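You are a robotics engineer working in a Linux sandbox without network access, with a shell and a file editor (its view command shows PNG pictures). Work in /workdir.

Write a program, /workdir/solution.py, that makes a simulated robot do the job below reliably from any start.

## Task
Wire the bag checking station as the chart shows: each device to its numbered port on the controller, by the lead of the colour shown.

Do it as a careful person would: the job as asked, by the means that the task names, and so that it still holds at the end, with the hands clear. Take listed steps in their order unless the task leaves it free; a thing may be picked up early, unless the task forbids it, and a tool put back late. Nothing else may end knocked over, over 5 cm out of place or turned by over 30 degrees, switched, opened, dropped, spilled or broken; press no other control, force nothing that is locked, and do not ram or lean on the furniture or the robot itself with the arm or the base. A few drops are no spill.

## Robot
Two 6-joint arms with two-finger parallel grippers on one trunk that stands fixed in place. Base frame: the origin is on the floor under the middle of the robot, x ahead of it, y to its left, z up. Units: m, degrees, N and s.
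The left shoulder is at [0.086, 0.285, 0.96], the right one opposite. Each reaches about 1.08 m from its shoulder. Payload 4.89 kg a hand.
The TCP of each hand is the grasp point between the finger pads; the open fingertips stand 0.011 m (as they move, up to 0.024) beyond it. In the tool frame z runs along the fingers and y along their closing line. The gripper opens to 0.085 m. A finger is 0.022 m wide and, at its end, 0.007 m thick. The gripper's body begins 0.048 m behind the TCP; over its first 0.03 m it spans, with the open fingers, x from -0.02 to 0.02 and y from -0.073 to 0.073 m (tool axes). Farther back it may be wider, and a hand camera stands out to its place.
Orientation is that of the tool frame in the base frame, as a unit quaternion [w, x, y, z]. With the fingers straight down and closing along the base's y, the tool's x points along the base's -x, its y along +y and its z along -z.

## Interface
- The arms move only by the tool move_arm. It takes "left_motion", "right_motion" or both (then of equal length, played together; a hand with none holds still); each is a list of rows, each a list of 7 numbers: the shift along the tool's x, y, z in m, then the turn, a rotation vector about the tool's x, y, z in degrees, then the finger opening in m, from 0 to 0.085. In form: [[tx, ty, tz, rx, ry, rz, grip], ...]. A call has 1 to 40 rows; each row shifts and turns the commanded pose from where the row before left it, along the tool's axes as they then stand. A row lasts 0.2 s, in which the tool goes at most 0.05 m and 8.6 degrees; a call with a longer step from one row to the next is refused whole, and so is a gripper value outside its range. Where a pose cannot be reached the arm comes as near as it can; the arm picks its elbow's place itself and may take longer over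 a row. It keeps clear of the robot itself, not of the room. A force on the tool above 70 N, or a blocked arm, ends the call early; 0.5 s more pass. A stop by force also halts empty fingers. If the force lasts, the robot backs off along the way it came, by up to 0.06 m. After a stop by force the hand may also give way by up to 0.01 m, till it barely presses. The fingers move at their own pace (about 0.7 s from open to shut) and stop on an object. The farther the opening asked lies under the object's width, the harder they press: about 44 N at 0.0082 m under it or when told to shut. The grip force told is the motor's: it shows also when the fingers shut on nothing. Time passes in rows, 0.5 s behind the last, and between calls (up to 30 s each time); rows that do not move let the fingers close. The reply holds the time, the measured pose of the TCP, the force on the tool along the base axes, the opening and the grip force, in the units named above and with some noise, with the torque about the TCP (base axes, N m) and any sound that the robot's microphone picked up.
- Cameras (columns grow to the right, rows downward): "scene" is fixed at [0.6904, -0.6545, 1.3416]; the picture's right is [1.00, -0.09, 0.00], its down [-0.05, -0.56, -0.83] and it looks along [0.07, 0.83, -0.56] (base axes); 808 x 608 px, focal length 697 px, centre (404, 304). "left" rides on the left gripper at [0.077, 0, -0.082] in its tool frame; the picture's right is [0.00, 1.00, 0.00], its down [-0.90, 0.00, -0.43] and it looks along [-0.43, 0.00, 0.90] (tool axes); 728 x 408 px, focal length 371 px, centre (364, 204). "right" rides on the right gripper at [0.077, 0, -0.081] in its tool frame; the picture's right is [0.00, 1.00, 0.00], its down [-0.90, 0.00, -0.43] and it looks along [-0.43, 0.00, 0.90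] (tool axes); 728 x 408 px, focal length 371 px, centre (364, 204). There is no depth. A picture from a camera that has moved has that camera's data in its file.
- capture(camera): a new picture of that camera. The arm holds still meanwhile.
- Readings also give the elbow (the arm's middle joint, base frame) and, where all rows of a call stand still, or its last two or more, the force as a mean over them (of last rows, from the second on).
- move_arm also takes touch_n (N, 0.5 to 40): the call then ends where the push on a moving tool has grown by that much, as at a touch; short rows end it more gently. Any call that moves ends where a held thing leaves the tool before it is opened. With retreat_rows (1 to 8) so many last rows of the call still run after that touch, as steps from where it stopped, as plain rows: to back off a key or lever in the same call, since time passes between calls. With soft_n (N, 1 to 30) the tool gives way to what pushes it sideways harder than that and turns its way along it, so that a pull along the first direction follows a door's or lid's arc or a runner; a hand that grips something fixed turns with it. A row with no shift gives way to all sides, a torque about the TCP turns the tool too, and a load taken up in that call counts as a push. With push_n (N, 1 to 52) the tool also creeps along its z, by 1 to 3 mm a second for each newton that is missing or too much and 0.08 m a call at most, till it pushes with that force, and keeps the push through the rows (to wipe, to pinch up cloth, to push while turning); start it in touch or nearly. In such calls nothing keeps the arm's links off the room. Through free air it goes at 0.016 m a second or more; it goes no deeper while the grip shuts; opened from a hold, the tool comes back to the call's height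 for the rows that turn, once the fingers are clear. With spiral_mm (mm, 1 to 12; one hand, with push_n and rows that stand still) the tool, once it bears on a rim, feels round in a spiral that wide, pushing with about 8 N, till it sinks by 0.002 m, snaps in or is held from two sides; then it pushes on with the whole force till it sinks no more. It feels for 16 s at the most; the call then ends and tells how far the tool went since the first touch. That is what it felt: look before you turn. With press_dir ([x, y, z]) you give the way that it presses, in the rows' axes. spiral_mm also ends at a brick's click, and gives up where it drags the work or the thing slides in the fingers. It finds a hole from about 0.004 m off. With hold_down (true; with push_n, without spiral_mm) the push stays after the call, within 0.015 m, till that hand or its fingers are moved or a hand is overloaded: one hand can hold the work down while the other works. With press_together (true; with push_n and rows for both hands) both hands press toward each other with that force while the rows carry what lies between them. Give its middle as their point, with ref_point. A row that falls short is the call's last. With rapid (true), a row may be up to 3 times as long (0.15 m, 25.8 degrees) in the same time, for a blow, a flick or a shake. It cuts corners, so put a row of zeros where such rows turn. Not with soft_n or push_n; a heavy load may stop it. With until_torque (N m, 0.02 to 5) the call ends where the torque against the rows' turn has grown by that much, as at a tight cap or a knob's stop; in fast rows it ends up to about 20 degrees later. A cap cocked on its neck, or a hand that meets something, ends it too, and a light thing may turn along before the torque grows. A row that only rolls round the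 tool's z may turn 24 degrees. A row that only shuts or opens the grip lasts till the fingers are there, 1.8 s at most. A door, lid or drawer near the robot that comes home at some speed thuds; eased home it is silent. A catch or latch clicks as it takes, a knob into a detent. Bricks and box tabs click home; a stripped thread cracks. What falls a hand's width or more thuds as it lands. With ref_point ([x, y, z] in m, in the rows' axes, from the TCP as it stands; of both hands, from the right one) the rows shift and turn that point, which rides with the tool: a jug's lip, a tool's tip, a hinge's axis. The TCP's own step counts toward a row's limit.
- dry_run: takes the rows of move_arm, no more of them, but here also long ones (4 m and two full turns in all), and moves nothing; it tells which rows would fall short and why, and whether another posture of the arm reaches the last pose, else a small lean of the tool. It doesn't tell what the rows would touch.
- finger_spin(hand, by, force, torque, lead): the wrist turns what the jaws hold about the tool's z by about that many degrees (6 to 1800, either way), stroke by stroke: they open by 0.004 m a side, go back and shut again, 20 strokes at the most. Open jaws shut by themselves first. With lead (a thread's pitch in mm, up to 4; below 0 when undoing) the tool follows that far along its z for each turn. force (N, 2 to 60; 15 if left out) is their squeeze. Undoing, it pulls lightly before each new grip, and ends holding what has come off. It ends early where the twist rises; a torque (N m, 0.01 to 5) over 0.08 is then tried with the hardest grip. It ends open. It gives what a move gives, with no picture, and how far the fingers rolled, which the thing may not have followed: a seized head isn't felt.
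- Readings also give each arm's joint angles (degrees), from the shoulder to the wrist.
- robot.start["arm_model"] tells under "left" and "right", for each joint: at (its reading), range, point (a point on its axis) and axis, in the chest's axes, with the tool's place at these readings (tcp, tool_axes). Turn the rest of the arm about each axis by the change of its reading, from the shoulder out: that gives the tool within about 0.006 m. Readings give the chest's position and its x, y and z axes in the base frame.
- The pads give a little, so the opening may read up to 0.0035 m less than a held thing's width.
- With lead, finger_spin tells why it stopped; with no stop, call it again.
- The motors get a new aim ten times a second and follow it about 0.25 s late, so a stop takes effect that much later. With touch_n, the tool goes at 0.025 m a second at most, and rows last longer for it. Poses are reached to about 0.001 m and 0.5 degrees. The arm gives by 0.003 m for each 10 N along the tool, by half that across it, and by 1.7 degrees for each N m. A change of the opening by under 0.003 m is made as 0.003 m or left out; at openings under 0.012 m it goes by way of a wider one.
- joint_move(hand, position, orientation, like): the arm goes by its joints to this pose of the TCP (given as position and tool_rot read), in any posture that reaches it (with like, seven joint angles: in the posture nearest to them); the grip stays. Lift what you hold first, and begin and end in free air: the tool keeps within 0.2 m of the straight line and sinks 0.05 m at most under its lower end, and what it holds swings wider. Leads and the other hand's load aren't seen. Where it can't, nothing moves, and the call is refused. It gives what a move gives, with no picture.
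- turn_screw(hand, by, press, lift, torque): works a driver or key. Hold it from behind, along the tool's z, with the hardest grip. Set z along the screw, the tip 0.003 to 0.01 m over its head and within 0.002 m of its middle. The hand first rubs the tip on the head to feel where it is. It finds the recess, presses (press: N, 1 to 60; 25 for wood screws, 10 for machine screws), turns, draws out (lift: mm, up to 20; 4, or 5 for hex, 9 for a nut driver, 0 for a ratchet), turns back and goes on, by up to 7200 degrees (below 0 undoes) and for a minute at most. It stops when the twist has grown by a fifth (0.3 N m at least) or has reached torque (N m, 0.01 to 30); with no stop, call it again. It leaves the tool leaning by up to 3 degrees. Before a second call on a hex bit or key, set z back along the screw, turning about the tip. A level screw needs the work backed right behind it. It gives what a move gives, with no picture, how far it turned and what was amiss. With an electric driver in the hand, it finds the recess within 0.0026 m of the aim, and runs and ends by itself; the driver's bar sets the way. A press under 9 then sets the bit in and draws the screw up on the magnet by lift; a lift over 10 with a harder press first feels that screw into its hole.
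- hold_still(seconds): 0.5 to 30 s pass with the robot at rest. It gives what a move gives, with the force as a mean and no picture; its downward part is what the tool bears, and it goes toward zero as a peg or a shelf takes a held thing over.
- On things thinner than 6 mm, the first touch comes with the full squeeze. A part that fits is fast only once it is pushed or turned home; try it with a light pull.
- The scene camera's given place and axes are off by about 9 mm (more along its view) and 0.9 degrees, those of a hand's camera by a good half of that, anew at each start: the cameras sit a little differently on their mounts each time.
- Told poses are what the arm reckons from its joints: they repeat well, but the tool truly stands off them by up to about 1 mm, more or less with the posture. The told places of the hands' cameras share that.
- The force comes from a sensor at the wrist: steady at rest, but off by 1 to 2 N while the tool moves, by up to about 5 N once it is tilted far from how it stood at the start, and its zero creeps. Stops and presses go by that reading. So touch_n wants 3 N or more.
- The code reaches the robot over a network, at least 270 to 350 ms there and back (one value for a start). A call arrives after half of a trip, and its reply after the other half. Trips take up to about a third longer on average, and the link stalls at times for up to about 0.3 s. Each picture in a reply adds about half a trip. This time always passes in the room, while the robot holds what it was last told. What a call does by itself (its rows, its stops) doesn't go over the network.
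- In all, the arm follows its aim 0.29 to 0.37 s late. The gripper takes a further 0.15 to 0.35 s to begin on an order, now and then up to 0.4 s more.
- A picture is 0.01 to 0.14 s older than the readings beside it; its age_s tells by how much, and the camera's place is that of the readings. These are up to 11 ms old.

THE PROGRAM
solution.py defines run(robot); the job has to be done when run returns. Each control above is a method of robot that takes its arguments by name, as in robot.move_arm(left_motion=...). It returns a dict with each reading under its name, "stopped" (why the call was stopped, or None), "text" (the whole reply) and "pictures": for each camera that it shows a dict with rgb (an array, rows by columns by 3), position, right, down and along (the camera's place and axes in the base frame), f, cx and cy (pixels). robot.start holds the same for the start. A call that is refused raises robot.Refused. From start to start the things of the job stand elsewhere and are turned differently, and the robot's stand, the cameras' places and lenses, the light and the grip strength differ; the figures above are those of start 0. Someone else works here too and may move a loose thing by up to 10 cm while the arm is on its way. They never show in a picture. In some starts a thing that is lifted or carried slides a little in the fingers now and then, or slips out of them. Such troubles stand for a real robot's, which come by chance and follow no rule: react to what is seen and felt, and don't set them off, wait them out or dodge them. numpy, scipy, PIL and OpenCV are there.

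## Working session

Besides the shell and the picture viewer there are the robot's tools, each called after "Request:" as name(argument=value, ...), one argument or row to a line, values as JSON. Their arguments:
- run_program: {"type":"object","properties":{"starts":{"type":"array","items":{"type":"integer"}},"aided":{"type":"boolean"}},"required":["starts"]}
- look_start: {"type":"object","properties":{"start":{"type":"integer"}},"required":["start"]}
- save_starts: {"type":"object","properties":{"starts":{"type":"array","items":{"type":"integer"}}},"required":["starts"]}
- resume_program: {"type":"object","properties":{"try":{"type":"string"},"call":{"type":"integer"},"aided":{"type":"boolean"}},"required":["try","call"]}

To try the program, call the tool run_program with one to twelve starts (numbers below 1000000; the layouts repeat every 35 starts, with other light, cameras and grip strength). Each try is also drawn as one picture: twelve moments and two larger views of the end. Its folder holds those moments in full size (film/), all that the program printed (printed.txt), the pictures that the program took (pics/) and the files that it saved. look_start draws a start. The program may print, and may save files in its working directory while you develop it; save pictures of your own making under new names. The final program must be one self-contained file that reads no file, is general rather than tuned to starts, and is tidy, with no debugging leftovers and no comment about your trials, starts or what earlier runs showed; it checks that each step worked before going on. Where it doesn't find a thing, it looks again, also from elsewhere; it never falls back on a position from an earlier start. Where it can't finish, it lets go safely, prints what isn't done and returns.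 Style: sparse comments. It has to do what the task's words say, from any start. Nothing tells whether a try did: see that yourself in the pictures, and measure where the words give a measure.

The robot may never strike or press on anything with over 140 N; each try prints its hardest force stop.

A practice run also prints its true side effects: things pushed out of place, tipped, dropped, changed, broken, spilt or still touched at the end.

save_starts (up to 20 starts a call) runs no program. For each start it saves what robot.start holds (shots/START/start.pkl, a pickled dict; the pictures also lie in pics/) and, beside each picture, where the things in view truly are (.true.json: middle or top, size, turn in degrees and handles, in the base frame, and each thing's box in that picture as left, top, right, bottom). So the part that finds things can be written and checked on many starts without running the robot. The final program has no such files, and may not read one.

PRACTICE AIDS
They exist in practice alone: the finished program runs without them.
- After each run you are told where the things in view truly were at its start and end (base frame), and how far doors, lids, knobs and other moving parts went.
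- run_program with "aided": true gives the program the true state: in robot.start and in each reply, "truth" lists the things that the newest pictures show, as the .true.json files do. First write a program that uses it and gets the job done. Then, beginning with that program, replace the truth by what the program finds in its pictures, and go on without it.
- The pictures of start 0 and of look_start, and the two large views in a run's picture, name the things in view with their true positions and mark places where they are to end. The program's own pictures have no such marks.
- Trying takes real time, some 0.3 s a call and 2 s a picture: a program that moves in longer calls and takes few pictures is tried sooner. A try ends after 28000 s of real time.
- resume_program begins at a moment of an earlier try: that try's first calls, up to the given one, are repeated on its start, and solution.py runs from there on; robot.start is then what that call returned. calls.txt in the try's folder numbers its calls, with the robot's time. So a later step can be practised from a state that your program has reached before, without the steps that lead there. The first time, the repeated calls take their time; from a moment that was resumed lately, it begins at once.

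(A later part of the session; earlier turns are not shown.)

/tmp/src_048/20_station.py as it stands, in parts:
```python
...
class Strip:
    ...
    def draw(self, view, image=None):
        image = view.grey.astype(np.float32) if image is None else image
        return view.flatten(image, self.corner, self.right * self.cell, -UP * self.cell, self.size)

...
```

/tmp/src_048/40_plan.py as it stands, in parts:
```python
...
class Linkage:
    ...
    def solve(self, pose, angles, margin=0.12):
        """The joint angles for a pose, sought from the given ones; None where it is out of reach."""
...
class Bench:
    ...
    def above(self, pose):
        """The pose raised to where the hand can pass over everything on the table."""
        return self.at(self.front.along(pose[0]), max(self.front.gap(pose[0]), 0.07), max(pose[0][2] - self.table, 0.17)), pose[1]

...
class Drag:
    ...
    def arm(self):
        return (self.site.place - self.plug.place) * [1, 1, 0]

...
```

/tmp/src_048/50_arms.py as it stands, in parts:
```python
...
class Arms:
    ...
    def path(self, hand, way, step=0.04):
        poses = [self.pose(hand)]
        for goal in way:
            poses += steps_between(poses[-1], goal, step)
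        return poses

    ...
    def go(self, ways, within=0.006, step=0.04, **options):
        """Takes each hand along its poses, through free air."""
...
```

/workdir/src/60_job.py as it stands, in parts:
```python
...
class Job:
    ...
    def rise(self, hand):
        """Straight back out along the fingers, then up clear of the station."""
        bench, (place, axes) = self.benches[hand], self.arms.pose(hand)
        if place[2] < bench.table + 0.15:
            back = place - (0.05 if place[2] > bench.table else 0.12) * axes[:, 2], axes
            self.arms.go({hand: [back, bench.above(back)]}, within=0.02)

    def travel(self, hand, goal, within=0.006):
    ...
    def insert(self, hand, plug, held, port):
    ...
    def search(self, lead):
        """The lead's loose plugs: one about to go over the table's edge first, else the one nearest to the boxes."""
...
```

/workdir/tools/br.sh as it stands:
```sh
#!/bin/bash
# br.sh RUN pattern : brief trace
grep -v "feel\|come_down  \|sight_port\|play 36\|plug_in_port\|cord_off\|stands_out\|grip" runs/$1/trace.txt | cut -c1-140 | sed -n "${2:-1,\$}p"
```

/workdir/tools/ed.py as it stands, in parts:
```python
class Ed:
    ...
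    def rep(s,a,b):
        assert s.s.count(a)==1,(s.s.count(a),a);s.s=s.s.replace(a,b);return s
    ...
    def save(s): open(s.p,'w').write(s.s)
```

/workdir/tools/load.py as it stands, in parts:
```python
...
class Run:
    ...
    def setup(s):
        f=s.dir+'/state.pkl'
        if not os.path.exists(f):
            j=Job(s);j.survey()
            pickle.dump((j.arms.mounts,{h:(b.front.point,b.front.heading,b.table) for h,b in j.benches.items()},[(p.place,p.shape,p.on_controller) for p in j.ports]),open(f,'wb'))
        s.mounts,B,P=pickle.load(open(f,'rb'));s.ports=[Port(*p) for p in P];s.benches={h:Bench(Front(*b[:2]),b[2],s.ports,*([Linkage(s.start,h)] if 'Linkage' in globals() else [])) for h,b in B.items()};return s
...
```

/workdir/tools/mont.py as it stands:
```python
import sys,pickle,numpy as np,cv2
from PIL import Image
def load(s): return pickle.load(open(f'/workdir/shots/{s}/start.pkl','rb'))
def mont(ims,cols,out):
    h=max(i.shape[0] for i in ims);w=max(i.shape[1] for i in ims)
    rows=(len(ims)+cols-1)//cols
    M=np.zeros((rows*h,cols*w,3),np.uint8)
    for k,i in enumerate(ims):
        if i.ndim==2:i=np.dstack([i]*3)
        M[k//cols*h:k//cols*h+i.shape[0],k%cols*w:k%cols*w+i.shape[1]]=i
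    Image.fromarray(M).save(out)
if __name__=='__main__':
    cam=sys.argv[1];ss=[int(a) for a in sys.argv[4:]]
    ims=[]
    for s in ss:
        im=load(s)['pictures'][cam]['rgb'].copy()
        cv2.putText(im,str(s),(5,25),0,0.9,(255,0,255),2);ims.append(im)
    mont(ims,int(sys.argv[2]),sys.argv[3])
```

View /workdir/view/a.png

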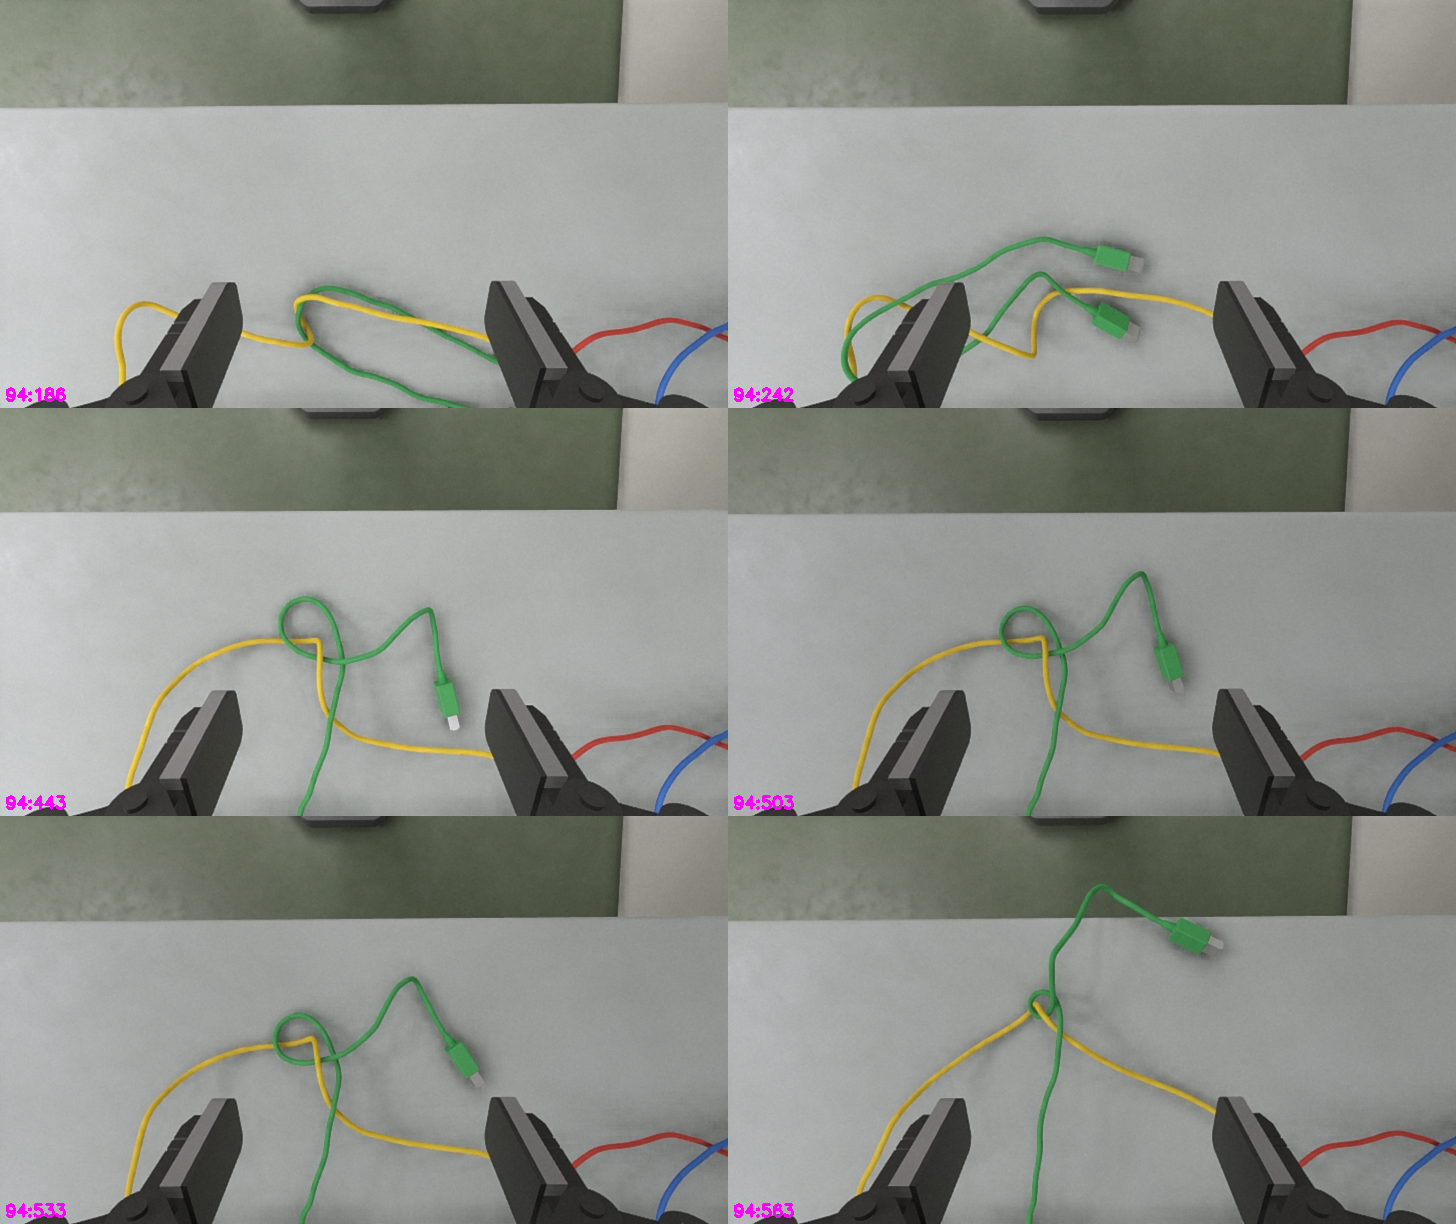

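```bash
cd /workdir && cat > /tmp/r.py <<'EOF'
import glob,re
for f in sorted(glob.glob('/workdir/runs/0[3-9]*/trace.txt')):
    L=open(f).read().split('\n');out=[];on=False;col=None
    for l in L:
        if ' STEP ' in l: col=l.split()[-1]
        m=re.search(r'grip \w+ 0.0000 -> None \((0.0\d+),',l)
        if 'lie flat' in l or 'by its sides' in l: out.append('ROLLED');on=True
        elif on and 'best  ->' in l:
            m=re.search(r'-> ([LD])\((s[\d.]+)?.*swing(-?\d+) draw([\d.]+)',l)
            if m: out.append(f'{m[1]}{m[2] or ""}/{m[3]}/{m[4]}')
        elif on and '!!' in l: out.append('!')
        elif on and 'snap' in l: out.append('IN'+col[0])
    if out: print(f.split('/')[3],' '.join(out))
EOF
python /tmp/r.py
```

```text
046_start201 ROLLED ROLLED L/-28/0 ROLLED ROLLED L/-2/0 ROLLED ROLLED L/-5/0 ROLLED ROLLED Ds0.020/0/0.03 INg
047_start201 ROLLED Ds0.100/0/0.03 Ds0.040/-15/0.05 Ds0.070/-30/0.09 L/-73/0 INg
048_start85 ROLLED Ds0.020/0/0.03 INg Ds0.020/-60/0.05 INg
049_start271 ROLLED Ds0.070/-15/0.09 L/-18/0 INg INy L/2/0 INy INr INr L/18/0 INb INb
050_start274 ROLLED Ds0.020/-45/0.03 INg L/-34/0 L/-7/0 INg
052_start294 ROLLED Ds0.160/-15/0.03 ! Ds0.060/15/0.03 L/-32/0 ROLLED Ds0.020/-45/0.03 ROLLED Ds0.180/-15/0.03 ! Ds0.040/-90/0.12 ROLLED L/19/0 L/29/0 INg ROLLED Ds0.020/0/0.03 ROLLED Ds0.020/0/0.03 ROLLED Ds0.040/0/0.03 ROLLED Ds0.120/-15/0.03 ROLLED L/-4/0 ROLLED Ds0.020/45/0.03 INg
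```

```bash
cd /workdir && grep -H "no room for its way\|not reached\|refused" runs/0[3-5]*/trace.txt | cut -c1-120; python - <<'EOF'
import sys; sys.path.insert(0,'/workdir/tools')
exec(open('/workdir/tools/load.py').read())
for run,h,i in (('052_start280','left',113),('052_start288','right',243)):
    R=Run(run).setup();b=R.benches[h];r=R.log[i][2]
    place,axes=np.array(r[h+'_position']),Rotation.from_quat(np.roll(r[h+'_tool_rot'],-1)).as_matrix()
    back=place-0.05*axes[:,2],axes
    for out in (0,.03,.06,.1):
        a=b.arm.solve((b.above(back)[0]-out*b.front.inward,axes),b.arm.home);print(run,out,None if a is None else np.degrees(a).round())
print(np.degrees(b.arm.range))
EOF
```

```text
runs/037_start183/trace.txt:238   !! lift a pose was not reached
runs/038_start201/trace.txt: 40   !! touch_table the arm has no room for its way
runs/038_start209/trace.txt: 40   !! touch_table the arm has no room for its way
runs/038_start212/trace.txt: 38   !! touch_table the arm has no room for its way
runs/038_start224/trace.txt:417   !! pick the arm has no room for its way
runs/042_start201/trace.txt: 41   !! pick the arm has no room for its way
runs/050_start272/trace.txt:153   !! insert the arm has no room for its way
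runs/052_start280/trace.txt:116   !! lift a pose was not reached
runs/052_start280/trace.txt:122   !! step a pose was not reached
runs/052_start288/trace.txt:246   !! lift a pose was not reached
runs/052_start288/trace.txt:252   !! step a pose was not reached
052_start280 0 None
052_start280 0.03 [ 22.  69.  19.  57. 125. 136.]
052_start280 0.06 [ 23.  61.  34.  64. 125. 137.]
052_start280 0.1 [ 24.  54.  47.  70. 124. 138.]
052_start288 0 None
052_start288 0.03 [ 26.  68.  17.  74. 101. 135.]
052_start288 0.06 [ 27.  59.  33.  82. 100. 136.]
052_start288 0.1 [ 28.  53.  46.  87. 100. 137.]
[[-170.  170.]
 [ -95.  112.]
 [   2.  164.]
 [ -66.  273.]
 [-170.  170.]
 [-175.  175.]]
```

```bash
cd /workdir && python - <<'EOF'
import sys; sys.path.insert(0,'tools')
from ed import Ed
e=Ed('src/60_job.py')
e.rep('''        """Straight back out along the fingers, then up clear of the station."""
''','''        """Straight back out along the fingers, then up clear of the station, and nearer where the arm is too short."""
''')
e.rep('''            self.arms.go({hand: [back, bench.above(back)]}, within=0.02)
''','''            tops = [(bench.above(back)[0] - out * bench.front.inward, axes) for out in (0.0, 0.03, 0.06, 0.1)]
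            top = next((top for top in tops if bench.arm.solve(top, bench.arm.home) is not None), tops[0])
            self.arms.go({hand: [back, top]}, within=0.02)
''')
e.save()
EOF
tools/build.sh dev/hook.py; grep -B14 -A14 "no room for its way" runs/050_start272/trace.txt | cut -c1-150; grep -B8 -A12 "held thing left" runs/052_start291/trace.txt | cut -c1-170 | head -50
```

```text
1887 solution.py
136   play 36 [ 0.8558 -0.2348  0.7983] [-7.1, -0.6, 0.0] None 
137   play 36 [ 0.8618 -0.2349  0.7986] [-7.8, 1.2, 1.3] snap 
138   grip right 0.0255 -> None (0.0255, 0.1)
139 STEP yellow
145   find_plugs  -> y(0.5978,0.0712,0.7497 h83 p5 r-0 f0.91) 
145   plan_grasp  -> G(0.598,0.069 h83 t20 w0.030 c0) 
145 CONNECT yellow left y(0.5978,0.0712,0.7497 h83 p5 r-0 f0.91) P(0.1353,0.7763)
148   look_again  -> y(0.5985,0.0694,0.7500 h80 p10 r-0 f0.96) 
148   plan_grasp  -> G(0.598,0.067 h80 t20 w0.030 c0) 
150   feel  -> False [0.5977 0.0605 0.7656] F[0.4, -0.6, 1.5]
150   come_down  -> False 
151   grip left 0.0000 -> None (0.0135, 37.0)
153   fit_held  -> y(0.8461,0.1347,0.7740 h0 p18 r-0 f0.89) 
153   sight_port  -> [0.8851, 0.1353, 0.7763] 
153   !! insert the arm has no room for its way
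155   feel  -> False [0.7751 0.1356 0.7691] F[-0.4, -0.4, 1.2]
156   grip left 0.0255 -> None (0.0255, 0.0)
157 STEP yellow
164   find_plugs  -> y(0.7972,0.1474,0.7462 h35 p-4 r0 f0.75) 
164   plan_grasp  -> None 
164   best  -> L(G(0.796,0.146 h35 t15 w0.023 c33) swing-18 draw0 -> y(0.8122,0.1024,0.7462 h16 p0 r0 f0.00)) 
166   look_again  -> y(0.7970,0.1474,0.7460 h35 p-0 r-0 f0.99) 
168   feel  -> False [0.7898 0.142  0.7662] F[0.4, -0.2, 0.4]
168   come_down  -> False 
169   grip right 0.0000 -> None (0.0141, 36.9)
171   grip right 0.0261 -> None (0.0264, 0.0)
172 STEP yellow
178   find_plugs  -> y(0.8139,0.1047,0.7462 h18 p-5 r-0 f0.85) 
178   plan_grasp  -> G(0.812,0.104 h18 t20 w0.030 c1) 
265 STEP blue
271   find_plugs  -> b(0.7211,0.1791,0.7458 h-71 p10 r0 f0.74) 
271   plan_grasp  -> None 
271   best  -> L(G(0.717,0.192 h109 t15 w0.025 c345) swing-5 draw0 -> b(0.7061,0.1491,0.7458 h-76 p0 r0 f0.00)) 
273   look_again  -> b(0.7209,0.1807,0.7458 h-69 p7 r1 f0.98) 
275   feel  -> False [0.7183 0.188  0.7693] F[1.0, -0.8, 1.3]
275   come_down  -> False 
276   grip left 0.0000 -> None (0.016, 43.1)
277   play 5.5 [0.7182 0.1876 0.8072] [0.7, -0.5, 0.2] None d): the held thing left the tool; the commanded pose is now the 
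277   !! lift a move was stopped: stopped in row 2 (left hand): the held thing left the tool; the commanded pose is now the measured one
278   grip left 0.0120 -> None (0.0122, 0.0)
279 STEP blue
285   find_plugs  -> b(0.7191,0.1754,0.7458 h-72 p-1 r1 f0.73) 
285   plan_grasp  -> None 
285   best  -> L(G(0.717,0.183 h108 t0 w0.025 c346) swing-14 draw0 -> b(0.6891,0.1454,0.7458 h-85 p0 r0 f0.00)) 
287   look_again  -> b(0.7199,0.1761,0.7457 h-72 p-1 r1 f0.99) 
289   feel  -> False [0.7179 0.183  0.7679] F[1.2, -0.3, 0.3]
289   come_down  -> False 
290   grip left 0.0000 -> None (0.016, 43.2)
292   grip left 0.0280 -> None (0.0275, 0.1)
293 STEP blue
299   find_plugs  -> b(0.6917,0.1445,0.7458 h-82 p0 r3 f0.91) 
```

Request:
run_program(
  starts=[315,323],
)

```text
start 315: the program ran to its end; ended at 793 s after 322 calls; force stops 0; side effects: none; picture: runs/053_start315/film.png
truly, at the start (base frame, m): blue lead middle [0.76, 0.264, 0.743]; blue plug middle [0.68, 0.153, 0.747], turned 154.0 degrees; blue plug middle [0.723, 0.132, 0.747], turned 154.0 degrees; yellow lead middle [0.667, -0.148, 0.743]; yellow plug middle [0.681, 0.017, 0.747], turned -11.0 degrees; yellow plug middle [0.696, 0.01, 0.747], turned -3.0 degrees; red lead middle [0.846, 0.398, 0.743]; red plug middle [0.8, 0.25, 0.747], turned 155.0 degrees; red plug middle [0.843, 0.23, 0.747], turned 155.0 degrees; green lead middle [0.743, -0.09, 0.744]; green plug middle [0.823, 0.031, 0.747], turned -38.0 degrees; green plug middle [0.842, -0.011, 0.747], turned -34.0 degrees
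truly, at the end (base frame, m): blue lead middle [0.741, 0.256, 0.76]; blue plug middle [0.872, 0.185, 0.778], turned -90.0 degrees; blue plug middle [0.872, 0.315, 0.778], turned -89.0 degrees; yellow lead middle [0.74, -0.05, 0.755]; yellow plug middle [0.871, 0.135, 0.778], turned -90.0 degrees; yellow plug middle [0.871, -0.235, 0.778], turned -91.0 degrees; red lead middle [0.737, 0.269, 0.755]; red plug middle [0.871, 0.085, 0.778], turned -91.0 degrees; red plug middle [0.87, 0.455, 0.778], turned -90.0 degrees; green lead middle [0.741, -0.023, 0.759]; green plug middle [0.872, 0.035, 0.778], turned -90.0 degrees; green plug middle [0.871, -0.095, 0.778], turned -90.0 degrees
blue lead: a move was stopped: stopped in row 6 (left hand): the force on the tool changed by as much as was asked; the commanded pose now lies on the row's line, as far along as the tool got

start 323: the program ran to its end; ended at 766 s after 355 calls; force stops 0; side effects: none; picture: runs/053_start323/film.png
truly, at the start (base frame, m): blue lead middle [0.76, 0.204, 0.743]; blue plug middle [0.673, 0.098, 0.747], turned 150.0 degrees; blue plug middle [0.715, 0.074, 0.747], turned 150.0 degrees; yellow lead middle [0.62, -0.153, 0.741]; yellow plug middle [0.679, 0.001, 0.747], turned -30.0 degrees; yellow plug middle [0.721, -0.023, 0.747], turned -30.0 degrees; red lead middle [0.833, 0.346, 0.743]; red plug middle [0.771, 0.202, 0.747], turned 154.0 degrees; red plug middle [0.814, 0.181, 0.747], turned 154.0 degrees; green lead middle [0.844, -0.176, 0.743]; green plug middle [0.786, -0.059, 0.747], turned 27.0 degrees; green plug middle [0.828, -0.037, 0.747], turned 27.0 degrees
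truly, at the end (base frame, m): blue lead middle [0.742, 0.249, 0.759]; blue plug middle [0.872, 0.185, 0.777], turned -90.0 degrees; blue plug middle [0.872, 0.315, 0.778], turned -90.0 degrees; yellow lead middle [0.74, -0.052, 0.756]; yellow plug middle [0.871, 0.135, 0.778], turned -90.0 degrees; yellow plug middle [0.87, -0.235, 0.778], turned -91.0 degrees; red lead middle [0.779, 0.277, 0.761]; red plug middle [0.871, 0.455, 0.778], turned -90.0 degrees; red plug middle [0.871, 0.085, 0.778], turned -91.0 degrees; green lead middle [0.745, -0.009, 0.757]; green plug middle [0.872, 0.035, 0.778], turned -90.0 degrees; green plug middle [0.872, -0.095, 0.778], turned -90.0 degrees
green lead: the fingers came down on something
green lead: the fingers came down on something
```

Request:
run_program(
  starts=[296,297,298,300,301,303,308,310,314,329,304,306],
)

```text
start 296: the program ran to its end; ended at 836 s after 378 calls; force stops 0; side effects: none; picture: runs/054_start296/film.png
truly, at the start (base frame, m): blue lead middle [0.65, 0.364, 0.743]; blue plug middle [0.69, 0.233, 0.747], turned -153.0 degrees; blue plug middle [0.732, 0.255, 0.747], turned -153.0 degrees; yellow lead middle [0.748, -0.199, 0.743]; yellow plug middle [0.688, -0.045, 0.747], turned 13.0 degrees; yellow plug middle [0.735, -0.034, 0.747], turned 13.0 degrees; red lead middle [0.771, 0.286, 0.743]; red plug middle [0.782, 0.122, 0.747], turned -168.0 degrees; red plug middle [0.829, 0.132, 0.747], turned -168.0 degrees; green lead middle [0.845, -0.169, 0.743]; green plug middle [0.789, -0.05, 0.747], turned 26.0 degrees; green plug middle [0.833, -0.03, 0.747], turned 26.0 degrees
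truly, at the end (base frame, m): blue lead middle [0.742, 0.258, 0.757]; blue plug middle [0.872, 0.185, 0.778], turned -90.0 degrees; blue plug middle [0.872, 0.315, 0.778], turned -90.0 degrees; yellow lead middle [0.74, -0.051, 0.756]; yellow plug middle [0.871, 0.135, 0.778], turned -90.0 degrees; yellow plug middle [0.87, -0.235, 0.778], turned -90.0 degrees; red lead middle [0.76, 0.27, 0.762]; red plug middle [0.871, 0.455, 0.777], turned -89.0 degrees; red plug middle [0.871, 0.085, 0.778], turned -90.0 degrees; green lead middle [0.768, -0.041, 0.755]; green plug middle [0.872, -0.095, 0.778], turned -90.0 degrees; green plug middle [0.873, 0.035, 0.778], turned -90.0 degrees
green lead: the plug does not sit well in the fingers
green lead: the plug does not lie flat

start 297: the program ran to its end; ended at 637 s after 291 calls; force stops 0; side effects: none; picture: runs/054_start297/film.png
truly, at the start (base frame, m): blue lead middle [0.688, 0.257, 0.743]; blue plug middle [0.709, 0.122, 0.747], turned -161.0 degrees; blue plug middle [0.754, 0.138, 0.747], turned -161.0 degrees; yellow lead middle [0.617, -0.144, 0.74]; yellow plug middle [0.69, 0.004, 0.747], turned -35.0 degrees; yellow plug middle [0.729, -0.023, 0.747], turned -35.0 degrees; red lead middle [0.859, 0.443, 0.743]; red plug middle [0.809, 0.302, 0.747], turned 146.0 degrees; red plug middle [0.849, 0.275, 0.747], turned 146.0 degrees; green lead middle [0.845, -0.047, 0.743]; green plug middle [0.809, 0.083, 0.747], turned 9.0 degrees; green plug middle [0.856, 0.091, 0.747], turned 9.0 degrees
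truly, at the end (base frame, m): blue lead middle [0.741, 0.252, 0.759]; blue plug middle [0.872, 0.185, 0.778], turned -90.0 degrees; blue plug middle [0.873, 0.315, 0.778], turned -90.0 degrees; yellow lead middle [0.74, -0.049, 0.755]; yellow plug middle [0.871, 0.135, 0.778], turned -90.0 degrees; yellow plug middle [0.87, -0.235, 0.779], turned -90.0 degrees; red lead middle [0.771, 0.271, 0.758]; red plug middle [0.871, 0.455, 0.778], turned -90.0 degrees; red plug middle [0.871, 0.085, 0.778], turned -90.0 degrees; green lead middle [0.752, -0.068, 0.76]; green plug middle [0.872, 0.035, 0.778], turned -90.0 degrees; green plug middle [0.872, -0.096, 0.778], turned -88.0 degrees

start 298: the program ran to its end; ended at 696 s after 316 calls; force stops 0; side effects: none; picture: runs/054_start298/film.png
truly, at the start (base frame, m): blue lead middle [0.685, 0.255, 0.743]; blue plug middle [0.696, 0.119, 0.747], turned -166.0 degrees; blue plug middle [0.742, 0.131, 0.747], turned -166.0 degrees; yellow lead middle [0.732, -0.211, 0.743]; yellow plug middle [0.734, -0.046, 0.747], turned -9.0 degrees; yellow plug middle [0.782, -0.053, 0.747], turned -9.0 degrees; red lead middle [0.831, 0.438, 0.743]; red plug middle [0.801, 0.284, 0.747], turned 163.0 degrees; red plug middle [0.847, 0.27, 0.747], turned 163.0 degrees; green lead middle [0.797, -0.121, 0.744]; green plug middle [0.818, 0.018, 0.747], turned -35.0 degrees; green plug middle [0.857, -0.01, 0.747], turned -35.0 degrees
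truly, at the end (base frame, m): blue lead middle [0.743, 0.252, 0.756]; blue plug middle [0.872, 0.185, 0.778], turned -90.0 degrees; blue plug middle [0.872, 0.315, 0.778], turned -90.0 degrees; yellow lead middle [0.74, -0.049, 0.754]; yellow plug middle [0.871, 0.135, 0.778], turned -90.0 degrees; yellow plug middle [0.87, -0.235, 0.778], turned -90.0 degrees; red lead middle [0.74, 0.264, 0.757]; red plug middle [0.871, 0.085, 0.777], turned -90.0 degrees; red plug middle [0.871, 0.455, 0.778], turned -90.0 degrees; green lead middle [0.753, -0.034, 0.759]; green plug middle [0.872, -0.095, 0.778], turned -90.0 degrees; green plug middle [0.872, 0.035, 0.778], turned -90.0 degrees
red lead: the fingers did not get the plug

start 300: the program ran to its end; ended at 713 s after 329 calls; force stops 0; side effects: none; picture: runs/054_start300/film.png
truly, at the start (base frame, m): blue lead middle [0.761, 0.28, 0.743]; blue plug middle [0.709, 0.153, 0.747], turned 168.0 degrees; blue plug middle [0.756, 0.143, 0.747], turned 168.0 degrees; yellow lead middle [0.734, -0.109, 0.743]; yellow plug middle [0.649, 0.035, 0.747], turned 25.0 degrees; yellow plug middle [0.695, 0.048, 0.747], turned 14.0 degrees; red lead middle [0.837, 0.357, 0.744]; red plug middle [0.816, 0.198, 0.747], turned 176.0 degrees; red plug middle [0.864, 0.194, 0.747], turned 176.0 degrees; green lead middle [0.826, -0.112, 0.743]; green plug middle [0.772, 0.011, 0.747], turned 16.0 degrees; green plug middle [0.805, 0.023, 0.747], turned 13.0 degrees
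truly, at the end (base frame, m): blue lead middle [0.741, 0.259, 0.759]; blue plug middle [0.871, 0.185, 0.778], turned -90.0 degrees; blue plug middle [0.871, 0.315, 0.778], turned -90.0 degrees; yellow lead middle [0.739, -0.05, 0.755]; yellow plug middle [0.87, 0.135, 0.778], turned -89.0 degrees; yellow plug middle [0.87, -0.235, 0.778], turned -90.0 degrees; red lead middle [0.736, 0.267, 0.758]; red plug middle [0.87, 0.086, 0.778], turned -92.0 degrees; red plug middle [0.87, 0.455, 0.778], turned -89.0 degrees; green lead middle [0.751, -0.031, 0.758]; green plug middle [0.871, -0.095, 0.778], turned -90.0 degrees; green plug middle [0.873, 0.035, 0.778], turned -90.0 degrees; cracked wheel middle [0.771, -0.64, 0.824], turned -90.0 degrees
yellow lead: there is no room to take the plug

start 301: the program ran to its end; ended at 658 s after 304 calls; force stops 0; side effects: none; picture: runs/054_start301/film.png
truly, at the start (base frame, m): blue lead middle [0.666, 0.301, 0.743]; blue plug middle [0.658, 0.164, 0.747], turned -174.0 degrees; blue plug middle [0.705, 0.17, 0.747], turned -174.0 degrees; yellow lead middle [0.717, -0.085, 0.743]; yellow plug middle [0.66, 0.071, 0.747], turned 12.0 degrees; yellow plug middle [0.707, 0.08, 0.747], turned 12.0 degrees; red lead middle [0.743, 0.341, 0.743]; red plug middle [0.794, 0.184, 0.747], turned -153.0 degrees; red plug middle [0.837, 0.206, 0.747], turned -153.0 degrees; green lead middle [0.839, -0.021, 0.743]; green plug middle [0.779, 0.099, 0.747], turned 22.0 degrees; green plug middle [0.823, 0.117, 0.747], turned 22.0 degrees
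truly, at the end (base frame, m): blue lead middle [0.74, 0.252, 0.759]; blue plug middle [0.872, 0.185, 0.778], turned -90.0 degrees; blue plug middle [0.871, 0.315, 0.778], turned -90.0 degrees; yellow lead middle [0.74, -0.051, 0.758]; yellow plug middle [0.87, 0.135, 0.779], turned -89.0 degrees; yellow plug middle [0.87, -0.235, 0.778], turned -90.0 degrees; red lead middle [0.768, 0.269, 0.759]; red plug middle [0.871, 0.455, 0.778], turned -89.0 degrees; red plug middle [0.871, 0.085, 0.778], turned -90.0 degrees; green lead middle [0.742, -0.026, 0.756]; green plug middle [0.872, 0.035, 0.778], turned -90.0 degrees; green plug middle [0.872, -0.095, 0.778], turned -90.0 degrees

start 303: the program ran to its end; ended at 774 s after 353 calls; force stops 0; side effects: none; picture: runs/054_start303/film.png
truly, at the start (base frame, m): blue lead middle [0.602, 0.375, 0.741]; blue plug middle [0.65, 0.247, 0.747], turned -150.0 degrees; blue plug middle [0.691, 0.271, 0.747], turned -150.0 degrees; yellow lead middle [0.706, -0.046, 0.743]; yellow plug middle [0.675, 0.117, 0.747], turned 3.0 degrees; yellow plug middle [0.725, 0.118, 0.747], turned 0.0 degrees; red lead middle [0.783, 0.439, 0.743]; red plug middle [0.804, 0.276, 0.747], turned -164.0 degrees; red plug middle [0.851, 0.289, 0.747], turned -164.0 degrees; green lead middle [0.787, -0.113, 0.743]; green plug middle [0.764, 0.022, 0.747], turned -2.0 degrees; green plug middle [0.814, 0.021, 0.747], turned -7.0 degrees
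truly, at the end (base frame, m): blue lead middle [0.743, 0.296, 0.756]; blue plug middle [0.872, 0.235, 0.777], turned -91.0 degrees; blue plug middle [0.872, 0.365, 0.778], turned -90.0 degrees; yellow lead middle [0.739, -0.001, 0.756]; yellow plug middle [0.871, 0.185, 0.778], turned -89.0 degrees; yellow plug middle [0.87, -0.185, 0.778], turned -91.0 degrees; red lead middle [0.739, 0.321, 0.758]; red plug middle [0.87, 0.135, 0.778], turned -91.0 degrees; red plug middle [0.871, 0.505, 0.778], turned -89.0 degrees; green lead middle [0.743, 0.022, 0.755]; green plug middle [0.872, 0.084, 0.777], turned -88.0 degrees; green plug middle [0.872, -0.045, 0.778], turned -90.0 degrees; cracked wheel middle [0.771, -0.59, 0.824], turned -90.0 degrees
green lead: a move was stopped: stopped in row 2 (right hand): the force on the tool changed by as much as was asked; the commanded pose now lies on the row's line, as far along as the tool got

start 308: the program ran to its end; ended at 669 s after 308 calls; force stops 0; side effects: none; picture: runs/054_start308/film.png
truly, at the start (base frame, m): blue lead middle [0.761, 0.31, 0.743]; blue plug middle [0.74, 0.175, 0.747], turned -179.0 degrees; blue plug middle [0.788, 0.176, 0.747], turned -179.0 degrees; yellow lead middle [0.792, -0.196, 0.743]; yellow plug middle [0.743, -0.038, 0.747], turned 9.0 degrees; yellow plug middle [0.79, -0.03, 0.747], turned 9.0 degrees; red lead middle [0.857, 0.408, 0.743]; red plug middle [0.817, 0.26, 0.747], turned 155.0 degrees; red plug middle [0.86, 0.24, 0.747], turned 155.0 degrees; green lead middle [0.786, -0.079, 0.745]; green plug middle [0.776, 0.06, 0.747], turned -14.0 degrees; green plug middle [0.823, 0.049, 0.747], turned -14.0 degrees
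truly, at the end (base frame, m): blue lead middle [0.744, 0.261, 0.756]; blue plug middle [0.872, 0.185, 0.778], turned -90.0 degrees; blue plug middle [0.872, 0.315, 0.778], turned -90.0 degrees; yellow lead middle [0.747, -0.059, 0.755]; yellow plug middle [0.871, 0.135, 0.778], turned -90.0 degrees; yellow plug middle [0.87, -0.235, 0.779], turned -91.0 degrees; red lead middle [0.739, 0.266, 0.759]; red plug middle [0.871, 0.085, 0.778], turned -90.0 degrees; red plug middle [0.871, 0.455, 0.778], turned -90.0 degrees; green lead middle [0.77, -0.087, 0.757]; green plug middle [0.872, 0.034, 0.778], turned -89.0 degrees; green plug middle [0.872, -0.095, 0.778], turned -89.0 degrees
blue lead: the arm has no room for its way

start 310: the program ran to its end; ended at 744 s after 338 calls; force stops 0; side effects: none; picture: runs/054_start310/film.png
truly, at the start (base frame, m): blue lead middle [0.697, 0.268, 0.743]; blue plug middle [0.661, 0.136, 0.747], turned 174.0 degrees; blue plug middle [0.709, 0.131, 0.747], turned 174.0 degrees; yellow lead middle [0.68, -0.13, 0.743]; yellow plug middle [0.667, 0.035, 0.747], turned -4.0 degrees; yellow plug middle [0.715, 0.031, 0.747], turned -4.0 degrees; red lead middle [0.836, 0.374, 0.743]; red plug middle [0.83, 0.229, 0.747], turned 156.0 degrees; red plug middle [0.874, 0.209, 0.747], turned 157.0 degrees; green lead middle [0.845, -0.188, 0.743]; green plug middle [0.796, -0.063, 0.747], turned 17.0 degrees; green plug middle [0.842, -0.049, 0.747], turned 17.0 degrees
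truly, at the end (base frame, m): blue lead middle [0.749, 0.249, 0.757]; blue plug middle [0.872, 0.185, 0.778], turned -90.0 degrees; blue plug middle [0.872, 0.314, 0.778], turned -87.0 degrees; yellow lead middle [0.74, -0.051, 0.757]; yellow plug middle [0.87, 0.135, 0.779], turned -90.0 degrees; yellow plug middle [0.87, -0.235, 0.778], turned -90.0 degrees; red lead middle [0.77, 0.282, 0.756]; red plug middle [0.871, 0.086, 0.778], turned -92.0 degrees; red plug middle [0.87, 0.455, 0.778], turned -90.0 degrees; green lead middle [0.742, -0.019, 0.757]; green plug middle [0.872, 0.034, 0.778], turned -87.0 degrees; green plug middle [0.871, -0.094, 0.778], turned -94.0 degrees
yellow lead: the fingers came down on something
yellow lead: the fingers came down on something

start 314: the program ran to its end; ended at 592 s after 269 calls; force stops 0; side effects: none; picture: runs/054_start314/film.png
truly, at the start (base frame, m): blue lead middle [0.649, 0.259, 0.743]; blue plug middle [0.661, 0.123, 0.747], turned -165.0 degrees; blue plug middle [0.707, 0.135, 0.747], turned -165.0 degrees; yellow lead middle [0.712, -0.111, 0.743]; yellow plug middle [0.638, 0.037, 0.747], turned 18.0 degrees; yellow plug middle [0.684, 0.052, 0.747], turned 18.0 degrees; red lead middle [0.82, 0.392, 0.743]; red plug middle [0.788, 0.23, 0.747], turned 177.0 degrees; red plug middle [0.836, 0.228, 0.747], turned 177.0 degrees; green lead middle [0.827, -0.095, 0.743]; green plug middle [0.774, 0.031, 0.747], turned 12.0 degrees; green plug middle [0.821, 0.042, 0.747], turned 12.0 degrees
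truly, at the end (base frame, m): blue lead middle [0.741, 0.253, 0.76]; blue plug middle [0.872, 0.185, 0.778], turned -90.0 degrees; blue plug middle [0.872, 0.315, 0.778], turned -90.0 degrees; yellow lead middle [0.739, -0.05, 0.758]; yellow plug middle [0.87, 0.135, 0.778], turned -90.0 degrees; yellow plug middle [0.87, -0.235, 0.779], turned -90.0 degrees; red lead middle [0.74, 0.27, 0.755]; red plug middle [0.87, 0.085, 0.778], turned -90.0 degrees; green lead middle [0.742, -0.033, 0.757]; green plug middle [0.873, 0.035, 0.778], turned -90.0 degrees; green plug middle [0.872, -0.095, 0.778], turned -90.0 degrees; cracked wheel middle [0.771, -0.64, 0.824], turned -90.0 degrees

start 329: the program ran to its end; ended at 1213 s after 553 calls; force stops 1, the hardest at 70 N; side effects: none; picture: runs/054_start329/film.png
truly, at the start (base frame, m): blue lead middle [0.74, 0.445, 0.743]; blue plug middle [0.661, 0.334, 0.747], turned 155.0 degrees; blue plug middle [0.704, 0.313, 0.747], turned 155.0 degrees; yellow lead middle [0.772, -0.046, 0.743]; yellow plug middle [0.68, 0.094, 0.747], turned 28.0 degrees; yellow plug middle [0.712, 0.102, 0.747], turned 25.0 degrees; red lead middle [0.83, 0.463, 0.743]; red plug middle [0.763, 0.312, 0.747], turned 164.0 degrees; red plug middle [0.81, 0.299, 0.747], turned 164.0 degrees; green lead middle [0.826, -0.031, 0.744]; green plug middle [0.818, 0.105, 0.747], turned -2.0 degrees; green plug middle [0.861, 0.102, 0.747], turned -7.0 degrees
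truly, at the end (base frame, m): blue lead middle [0.742, 0.363, 0.76]; blue plug middle [0.872, 0.285, 0.778], turned -91.0 degrees; yellow lead middle [0.753, 0.049, 0.776]; yellow plug middle [0.871, 0.235, 0.778], turned -89.0 degrees; red lead middle [0.744, 0.367, 0.759]; red plug middle [0.87, 0.185, 0.778], turned -92.0 degrees; green lead middle [0.764, 0.043, 0.768]; green plug middle [0.872, 0.005, 0.778], turned 89.0 degrees; green plug middle [0.872, 0.135, 0.778], turned -90.0 degrees; cracked wheel middle [0.771, -0.54, 0.824], turned -90.0 degrees
red lead: the fingers came down on something
green lead: the plug does not lie flat
green lead: the cord is no longer where it was
green lead: the plug does not lie flat
green lead: the plug does not lie flat
green lead: the plug does not lie flat

start 304: the program ran to its end; ended at 636 s after 294 calls; force stops 0; side effects: none; picture: runs/054_start304/film.png
truly, at the start (base frame, m): blue lead middle [0.635, 0.313, 0.743]; blue plug middle [0.645, 0.177, 0.747], turned -171.0 degrees; blue plug middle [0.69, 0.188, 0.747], turned -161.0 degrees; yellow lead middle [0.586, -0.078, 0.712]; yellow plug middle [0.628, 0.075, 0.747], turned 157.0 degrees; yellow plug middle [0.671, 0.05, 0.747], turned -33.0 degrees; red lead middle [0.732, 0.318, 0.743]; red plug middle [0.77, 0.158, 0.747], turned -157.0 degrees; red plug middle [0.816, 0.175, 0.747], turned -157.0 degrees; green lead middle [0.839, -0.06, 0.743]; green plug middle [0.77, 0.049, 0.747], turned 35.0 degrees; green plug middle [0.809, 0.077, 0.747], turned 35.0 degrees; new wheel middle [0.905, -0.415, 0.752], turned -90.0 degrees
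truly, at the end (base frame, m): blue lead middle [0.741, 0.253, 0.76]; blue plug middle [0.872, 0.185, 0.778], turned -90.0 degrees; blue plug middle [0.872, 0.315, 0.778], turned -90.0 degrees; yellow lead middle [0.74, -0.048, 0.755]; yellow plug middle [0.871, 0.135, 0.777], turned -90.0 degrees; yellow plug middle [0.87, -0.235, 0.778], turned -91.0 degrees; red lead middle [0.74, 0.27, 0.756]; red plug middle [0.871, 0.085, 0.778], turned -90.0 degrees; red plug middle [0.87, 0.455, 0.778], turned -89.0 degrees; green lead middle [0.771, -0.07, 0.761]; green plug middle [0.872, -0.095, 0.778], turned -90.0 degrees; green plug middle [0.872, 0.035, 0.778], turned -90.0 degrees
green lead: a move was stopped: stopped in row 8 (right hand): the force on the tool changed by as much as was asked; the commanded pose now lies on the row's line, as far along as the tool got
yellow lead: the plug does not sit well in the fingers

start 306: the program ran to its end; ended at 1416 s after 641 calls; force stops 0; side effects: none; picture: runs/054_start306/film.png
truly, at the start (base frame, m): blue lead middle [0.665, 0.343, 0.743]; blue plug middle [0.665, 0.206, 0.747], turned -170.0 degrees; blue plug middle [0.713, 0.214, 0.747], turned -170.0 degrees; yellow lead middle [0.712, -0.125, 0.743]; yellow plug middle [0.662, 0.032, 0.747], turned 9.0 degrees; yellow plug middle [0.709, 0.04, 0.747], turned 9.0 degrees; red lead middle [0.774, 0.39, 0.743]; red plug middle [0.764, 0.225, 0.747], turned -175.0 degrees; red plug middle [0.812, 0.229, 0.747], turned -175.0 degrees; green lead middle [0.818, -0.014, 0.743]; green plug middle [0.764, 0.112, 0.747], turned 13.0 degrees; green plug middle [0.811, 0.123, 0.747], turned 13.0 degrees
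truly, at the end (base frame, m): blue lead middle [0.742, 0.261, 0.759]; blue plug middle [0.872, 0.185, 0.777], turned -90.0 degrees; blue plug middle [0.872, 0.315, 0.778], turned -91.0 degrees; yellow lead middle [0.74, -0.048, 0.755]; yellow plug middle [0.87, 0.135, 0.777], turned -89.0 degrees; yellow plug middle [0.87, -0.235, 0.778], turned -91.0 degrees; red lead middle [0.74, 0.269, 0.756]; red plug middle [0.871, 0.085, 0.778], turned -91.0 degrees; green lead middle [0.759, -0.05, 0.764]; green plug middle [0.872, -0.095, 0.777], turned -90.0 degrees; green plug middle [0.872, 0.035, 0.779], turned -89.0 degrees
green lead: the plug does not lie flat
green lead: the plug does not lie flat
green lead: the plug does not lie flat
green lead: the plug does not lie flat
green lead: the plug does not lie flat
green lead: the plug does not lie flat
green lead: the plug does not lie flat
green lead: the plug does not lie flat
green lead: the fingers came down on something
```

```bash
cd /workdir; for s in 314 329 306; do echo -n "$s: "; grep stands_out runs/054_start$s/trace.txt | tail -8 | awk '{printf "%s%s ", substr($4,1,1), $NF}'; echo; done; python /tmp/r.py | tail -3; grep -B10 -A8 "limit at 70" runs/054_start329/trace.txt | cut -c1-150; echo; tools/br.sh 054_start306 | grep -v "plan_grasp\|STEP" | awk '/ g\(|green|!!/' | sed -n '2,75p' | cut -c1-135
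```

```text
314: r0.0001 b0.0000 b-0.0002 y0.0004 r0.0005 g-0.0002 g0.0000 y0.0002 
329: r0.0005 b0.0006 b0.0006 y0.0000 r-0.0001 g-0.0001 g0.0004 y0.0007 
306: r0.0006 b0.0002 b0.0001 y0.0004 r-0.0006 g-0.0001 g0.0008 y0.0001 
054_start296 ROLLED Ds0.080/60/0.03 INg
054_start306 ROLLED Ds0.090/0/0.03 Ds0.090/0/0.03 Ds0.080/0/0.03 L/-15/0 L/-16/0 L/19/0 ROLLED Ds0.020/-15/0.03 INy INy INr INr L/18/0 INb INb ROLLED Ds0.080/0/0.05 ROLLED Ds0.040/-15/0.03 ROLLED Ds0.060/-15/0.03 ROLLED L/-27/0 ROLLED Ds0.020/0/0.03 ROLLED Ds0.080/-15/0.03 ! Ds0.020/-15/0.03 INg
054_start329 ROLLED Ds0.210/15/0.03 ! L/-36/0 ROLLED Ds0.070/15/0.03 ROLLED L/28/0 ROLLED L/41/0 L/-55/0 INg
517   play 36 [0.8579 0.1339 0.7943] [-18.5, 3.4, 2.0] None 
518   play spiral [0.858  0.1368 0.7936] [-6.3, 5.1, -2.6] None 
519   play 36 [0.8581 0.1369 0.7937] [-13.9, 3.9, -1.7] None 
520   play 36 [0.8583 0.1369 0.7938] [-24.3, 5.7, 1.0] None 
521   play 36 [0.8589 0.1369 0.7939] [-31.0, 3.6, 1.3] None 
522   play 36 [0.8592 0.1369 0.7939] [-30.1, 3.6, 1.3] None 
523   play 36 [0.8592 0.1369 0.7925] [-29.8, 1.2, -0.7] None 
524   play 36 [0.8611 0.1366 0.7945] [-24.6, 0.9, 2.9] None 
525   play 36 [0.8607 0.1365 0.7937] [-26.7, 1.7, -0.5] None 
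526   play 36 [0.8614 0.1374 0.7933] [-29.5, 1.1, -0.3] None 
527   play 36 [0.8625 0.1363 0.7935] [-3.2, 2.1, 0.2] snap d): the force on the tool passed its limit at 70 N (the readings
528   grip left 0.0280 -> None (0.0277, 0.1)
531   plug_in_port  -> r(0.8711,0.5541,0.7777 h1 p-1 r0 f0.99) 
531   stands_out left r(0.8716,0.5544,0.7777 h-0 p0 r0 f0.00) -> 0.0005 
533   plug_in_port  -> b(0.8706,0.4143,0.7778 h0 p-1 r0 f0.97) 
533   stands_out left b(0.8712,0.4139,0.7779 h-0 p0 r0 f0.00) -> 0.0006 
536   plug_in_port  -> b(0.8703,0.2838,0.7780 h-0 p-0 r0 f0.99) 
536   stands_out left b(0.8709,0.2839,0.7780 h-0 p0 r0 f0.00) -> 0.0006 
539   plug_in_port  -> y(0.8707,0.2338,0.7782 h1 p0 r-0 f0.99) 

 43   order  -> green yellow red blue 
 49   find_plugs  -> g(0.7652,0.1113,0.7470 h103 p-1 r-3 f0.94) g(0.8119,0.1224,0.7470 h103 p-1 r-4 f0.94) 
 49   best  -> L(G(0.811,0.128 h103 t15 w0.025 c28) swing-2 draw0 -> g(0.6919,0.1224,0.7470 h101 p0 r0 f0.00)) 
 51   look_again  -> g(0.8108,0.1229,0.7468 h103 p-2 r0 f1.00) 
 63   find_plugs  -> g(0.6932,0.1228,0.7470 h110 p-0 r-3 f0.95) g(0.7602,0.1203,0.7471 h74 p-4 r-3 f0.93) 
 63 CONNECT green right g(0.7602,0.1203,0.7471 h74 p-4 r-3 f0.93) P(-0.0940,0.7782)
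 65   look_again  -> g(0.7601,0.1206,0.7469 h75 p-1 r-0 f0.99) 
 71   fit_held  -> g(0.8435,-0.0925,0.7785 h0 p0 r0 f0.95) 
 83   find_plugs  -> g(0.6756,0.0754,0.7471 h105 p3 r2 f0.79) 
 83 CONNECT green right g(0.6756,0.0754,0.7471 h105 p3 r2 f0.79) P(0.0343,0.7772)
 85   look_again  -> g(0.6743,0.0761,0.7469 h104 p5 r-3 f0.88) 
 89   !! pick the plug does not lie flat
 97   find_plugs  -> g(0.6757,0.0751,0.7471 h106 p4 r3 f0.77) 
 97   best  -> D(s0.090 G(0.716,-0.032 h-72 t0 w0.016 c0) swing0 draw0.03 -> g(0.6863,0.0470,0.7471 h109 p0 r0 f0.00)) 
111   find_plugs  -> g(0.6860,0.0437,0.7471 h105 p6 r2 f0.79) 
111   best  -> D(s0.090 G(0.724,-0.065 h-72 t0 w0.016 c0) swing0 draw0.03 -> g(0.6960,0.0154,0.7471 h108 p0 r0 f0.00)) 
125   find_plugs  -> g(0.6898,0.0151,0.7470 h108 p0 r0 f0.70) 
125   best  -> D(s0.080 G(0.731,-0.082 h-70 t0 w0.016 c0) swing0 draw0.03 -> g(0.7014,-0.0125,0.7470 h111 p0 r0 f0.00)) 
139   find_plugs  -> g(0.6992,-0.0146,0.7471 h114 p3 r-4 f0.66) 
139   best  -> L(G(0.699,-0.015 h-66 t0 w0.025 c11) swing-15 draw0 -> g(0.7292,0.0304,0.7471 h99 p0 r0 f0.00)) 
141   look_again  -> g(0.6997,-0.0173,0.7469 h113 p1 r4 f0.88) 
153   find_plugs  -> g(0.7271,0.0305,0.7470 h97 p4 r-6 f0.79) 
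153   best  -> L(G(0.727,0.031 h-83 t0 w0.025 c20) swing-16 draw0 -> g(0.7721,0.0755,0.7470 h82 p0 r0 f0.00)) 
155   look_again  -> g(0.7270,0.0274,0.7469 h96 p1 r-2 f0.85) 
167   find_plugs  -> g(0.7693,0.0765,0.7471 h78 p1 r-10 f0.77) 
167   best  -> L(G(0.771,0.082 h78 t15 w0.025 c24) swing19 draw0 -> g(0.7393,0.1065,0.7471 h96 p0 r0 f0.00)) 
169   look_again  -> g(0.7687,0.0778,0.7470 h78 p0 r-4 f0.77) 
181   find_plugs  -> g(0.7390,0.0893,0.7470 h88 p1 r-6 f0.87) 
181 CONNECT green right g(0.7390,0.0893,0.7470 h88 p1 r-6 f0.87) P(0.0343,0.7772)
183   look_again  -> g(0.7378,0.0906,0.7470 h88 p3 r-5 f0.88) 
187   !! pick the plug does not lie flat
195   find_plugs  -> g(0.7393,0.0892,0.7470 h88 p2 r-7 f0.87) 
195   best  -> D(s0.020 G(0.740,0.045 h-86 t0 w0.016 c0) swing-15 draw0.03 -> g(0.7319,0.0601,0.7470 h73 p0 r0 f0.00)) 
364 PRESS_HOME right g(0.8718,-0.0936,0.7788 h0 p0 r0 f0.00) P(-0.0936,0.7788)
398   find_plugs  -> g(0.7208,-0.0024,0.7470 h99 p2 r-5 f0.80) 
398 CONNECT green right g(0.7208,-0.0024,0.7470 h99 p2 r-5 f0.80) P(0.0343,0.7772)
400   look_again  -> g(0.7193,-0.0012,0.7470 h100 p4 r-5 f0.88) 
404   !! pick the plug does not lie flat
412   find_plugs  -> g(0.7206,-0.0020,0.7470 h98 p0 r-5 f0.83) 
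412   best  -> D(s0.080 G(0.746,-0.103 h-78 t0 w0.016 c0) swing0 draw0.05 -> g(0.7327,-0.0505,0.7470 h101 p0 r0 f0.00)) 
426   find_plugs  -> g(0.7202,-0.0216,0.7471 h107 p0 r-9 f0.70) 
426 CONNECT green right g(0.7202,-0.0216,0.7471 h107 p0 r-9 f0.70) P(0.0343,0.7772)
428   look_again  -> g(0.7184,-0.0200,0.7470 h106 p3 r-2 f0.88) 
432   !! pick the plug does not lie flat
440   find_plugs  -> g(0.7201,-0.0215,0.7471 h106 p0 r-9 f0.69) 
440   best  -> D(s0.040 G(0.743,-0.082 h-66 t0 w0.016 c0) swing-15 draw0.03 -> g(0.7230,-0.0514,0.7471 h92 p0 r0 f0.00)) 
454   find_plugs  -> g(0.7090,-0.0299,0.7470 h111 p1 r3 f0.75) 
454 CONNECT green right g(0.7090,-0.0299,0.7470 h111 p1 r3 f0.75) P(0.0343,0.7772)
456   look_again  -> g(0.7081,-0.0279,0.7469 h110 p4 r-3 f0.90) 
460   !! pick the plug does not lie flat
468   find_plugs  -> g(0.7097,-0.0294,0.7470 h111 p1 r2 f0.76) 
468   best  -> D(s0.060 G(0.747,-0.106 h-64 t0 w0.016 c0) swing-15 draw0.03 -> g(0.7153,-0.0589,0.7470 h98 p0 r0 f0.00)) 
482   find_plugs  -> g(0.6981,-0.0277,0.7471 h117 p4 r-1 f0.81) 
482 CONNECT green right g(0.6981,-0.0277,0.7471 h117 p4 r-1 f0.81) P(0.0343,0.7772)
484   look_again  -> g(0.6965,-0.0267,0.7470 h116 p5 r-3 f0.86) 
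488   !! pick the plug does not lie flat
496   find_plugs  -> g(0.6987,-0.0276,0.7471 h117 p3 r-1 f0.77) 
496   best  -> L(G(0.699,-0.028 h-63 t0 w0.025 c10) swing-27 draw0 -> g(0.7587,-0.0126,0.7471 h90 p0 r0 f0.00)) 
498   look_again  -> g(0.6989,-0.0303,0.7469 h117 p1 r-2 f0.86) 
510   find_plugs  -> g(0.7590,-0.0115,0.7471 h92 p-3 r-10 f0.91) 
510 CONNECT green right g(0.7590,-0.0115,0.7471 h92 p-3 r-10 f0.91) P(0.0343,0.7772)
512   look_again  -> g(0.7577,-0.0088,0.7471 h91 p-0 r-3 f0.87) 
516   !! pick the plug does not lie flat
545   find_plugs  -> g(0.7581,-0.0114,0.7502 h92 p-3 r-12 f0.92) 
545   best  -> D(s0.020 G(0.764,-0.055 h-79 t0 w0.016 c0) swing0 draw0.03 -> g(0.7620,-0.0412,0.7502 h92 p0 r0 f0.00)) 
559   find_plugs  -> g(0.7565,-0.0295,0.7521 h109 p-3 r-0 f0.77) 
559 CONNECT green right g(0.7565,-0.0295,0.7521 h109 p-3 r-0 f0.77) P(0.0343,0.7772)
561   look_again  -> g(0.7548,-0.0273,0.7521 h117 p-8 r2 f0.56) 
564   !! pick the plug does not lie flat
572   find_plugs  -> g(0.7562,-0.0289,0.7526 h117 p-4 r-12 f0.87) 
572   best  -> D(s0.080 G(0.805,-0.122 h-82 t0 w0.016 c0) swing-15 draw0.03 -> g(0.7627,-0.0581,0.7526 h102 p0 r0 f0.00)) 
576   !! come_down the fingers came down on something
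583   find_plugs  -> g(0.7610,-0.0249,0.7512 h115 p-2 r-16 f0.95) 
583   best  -> D(s0.020 G(0.783,-0.065 h-65 t0 w0.016 c0) swing-15 draw0.03 -> g(0.7680,-0.0541,0.7512 h100 p0 r0 f0.00)) 
```

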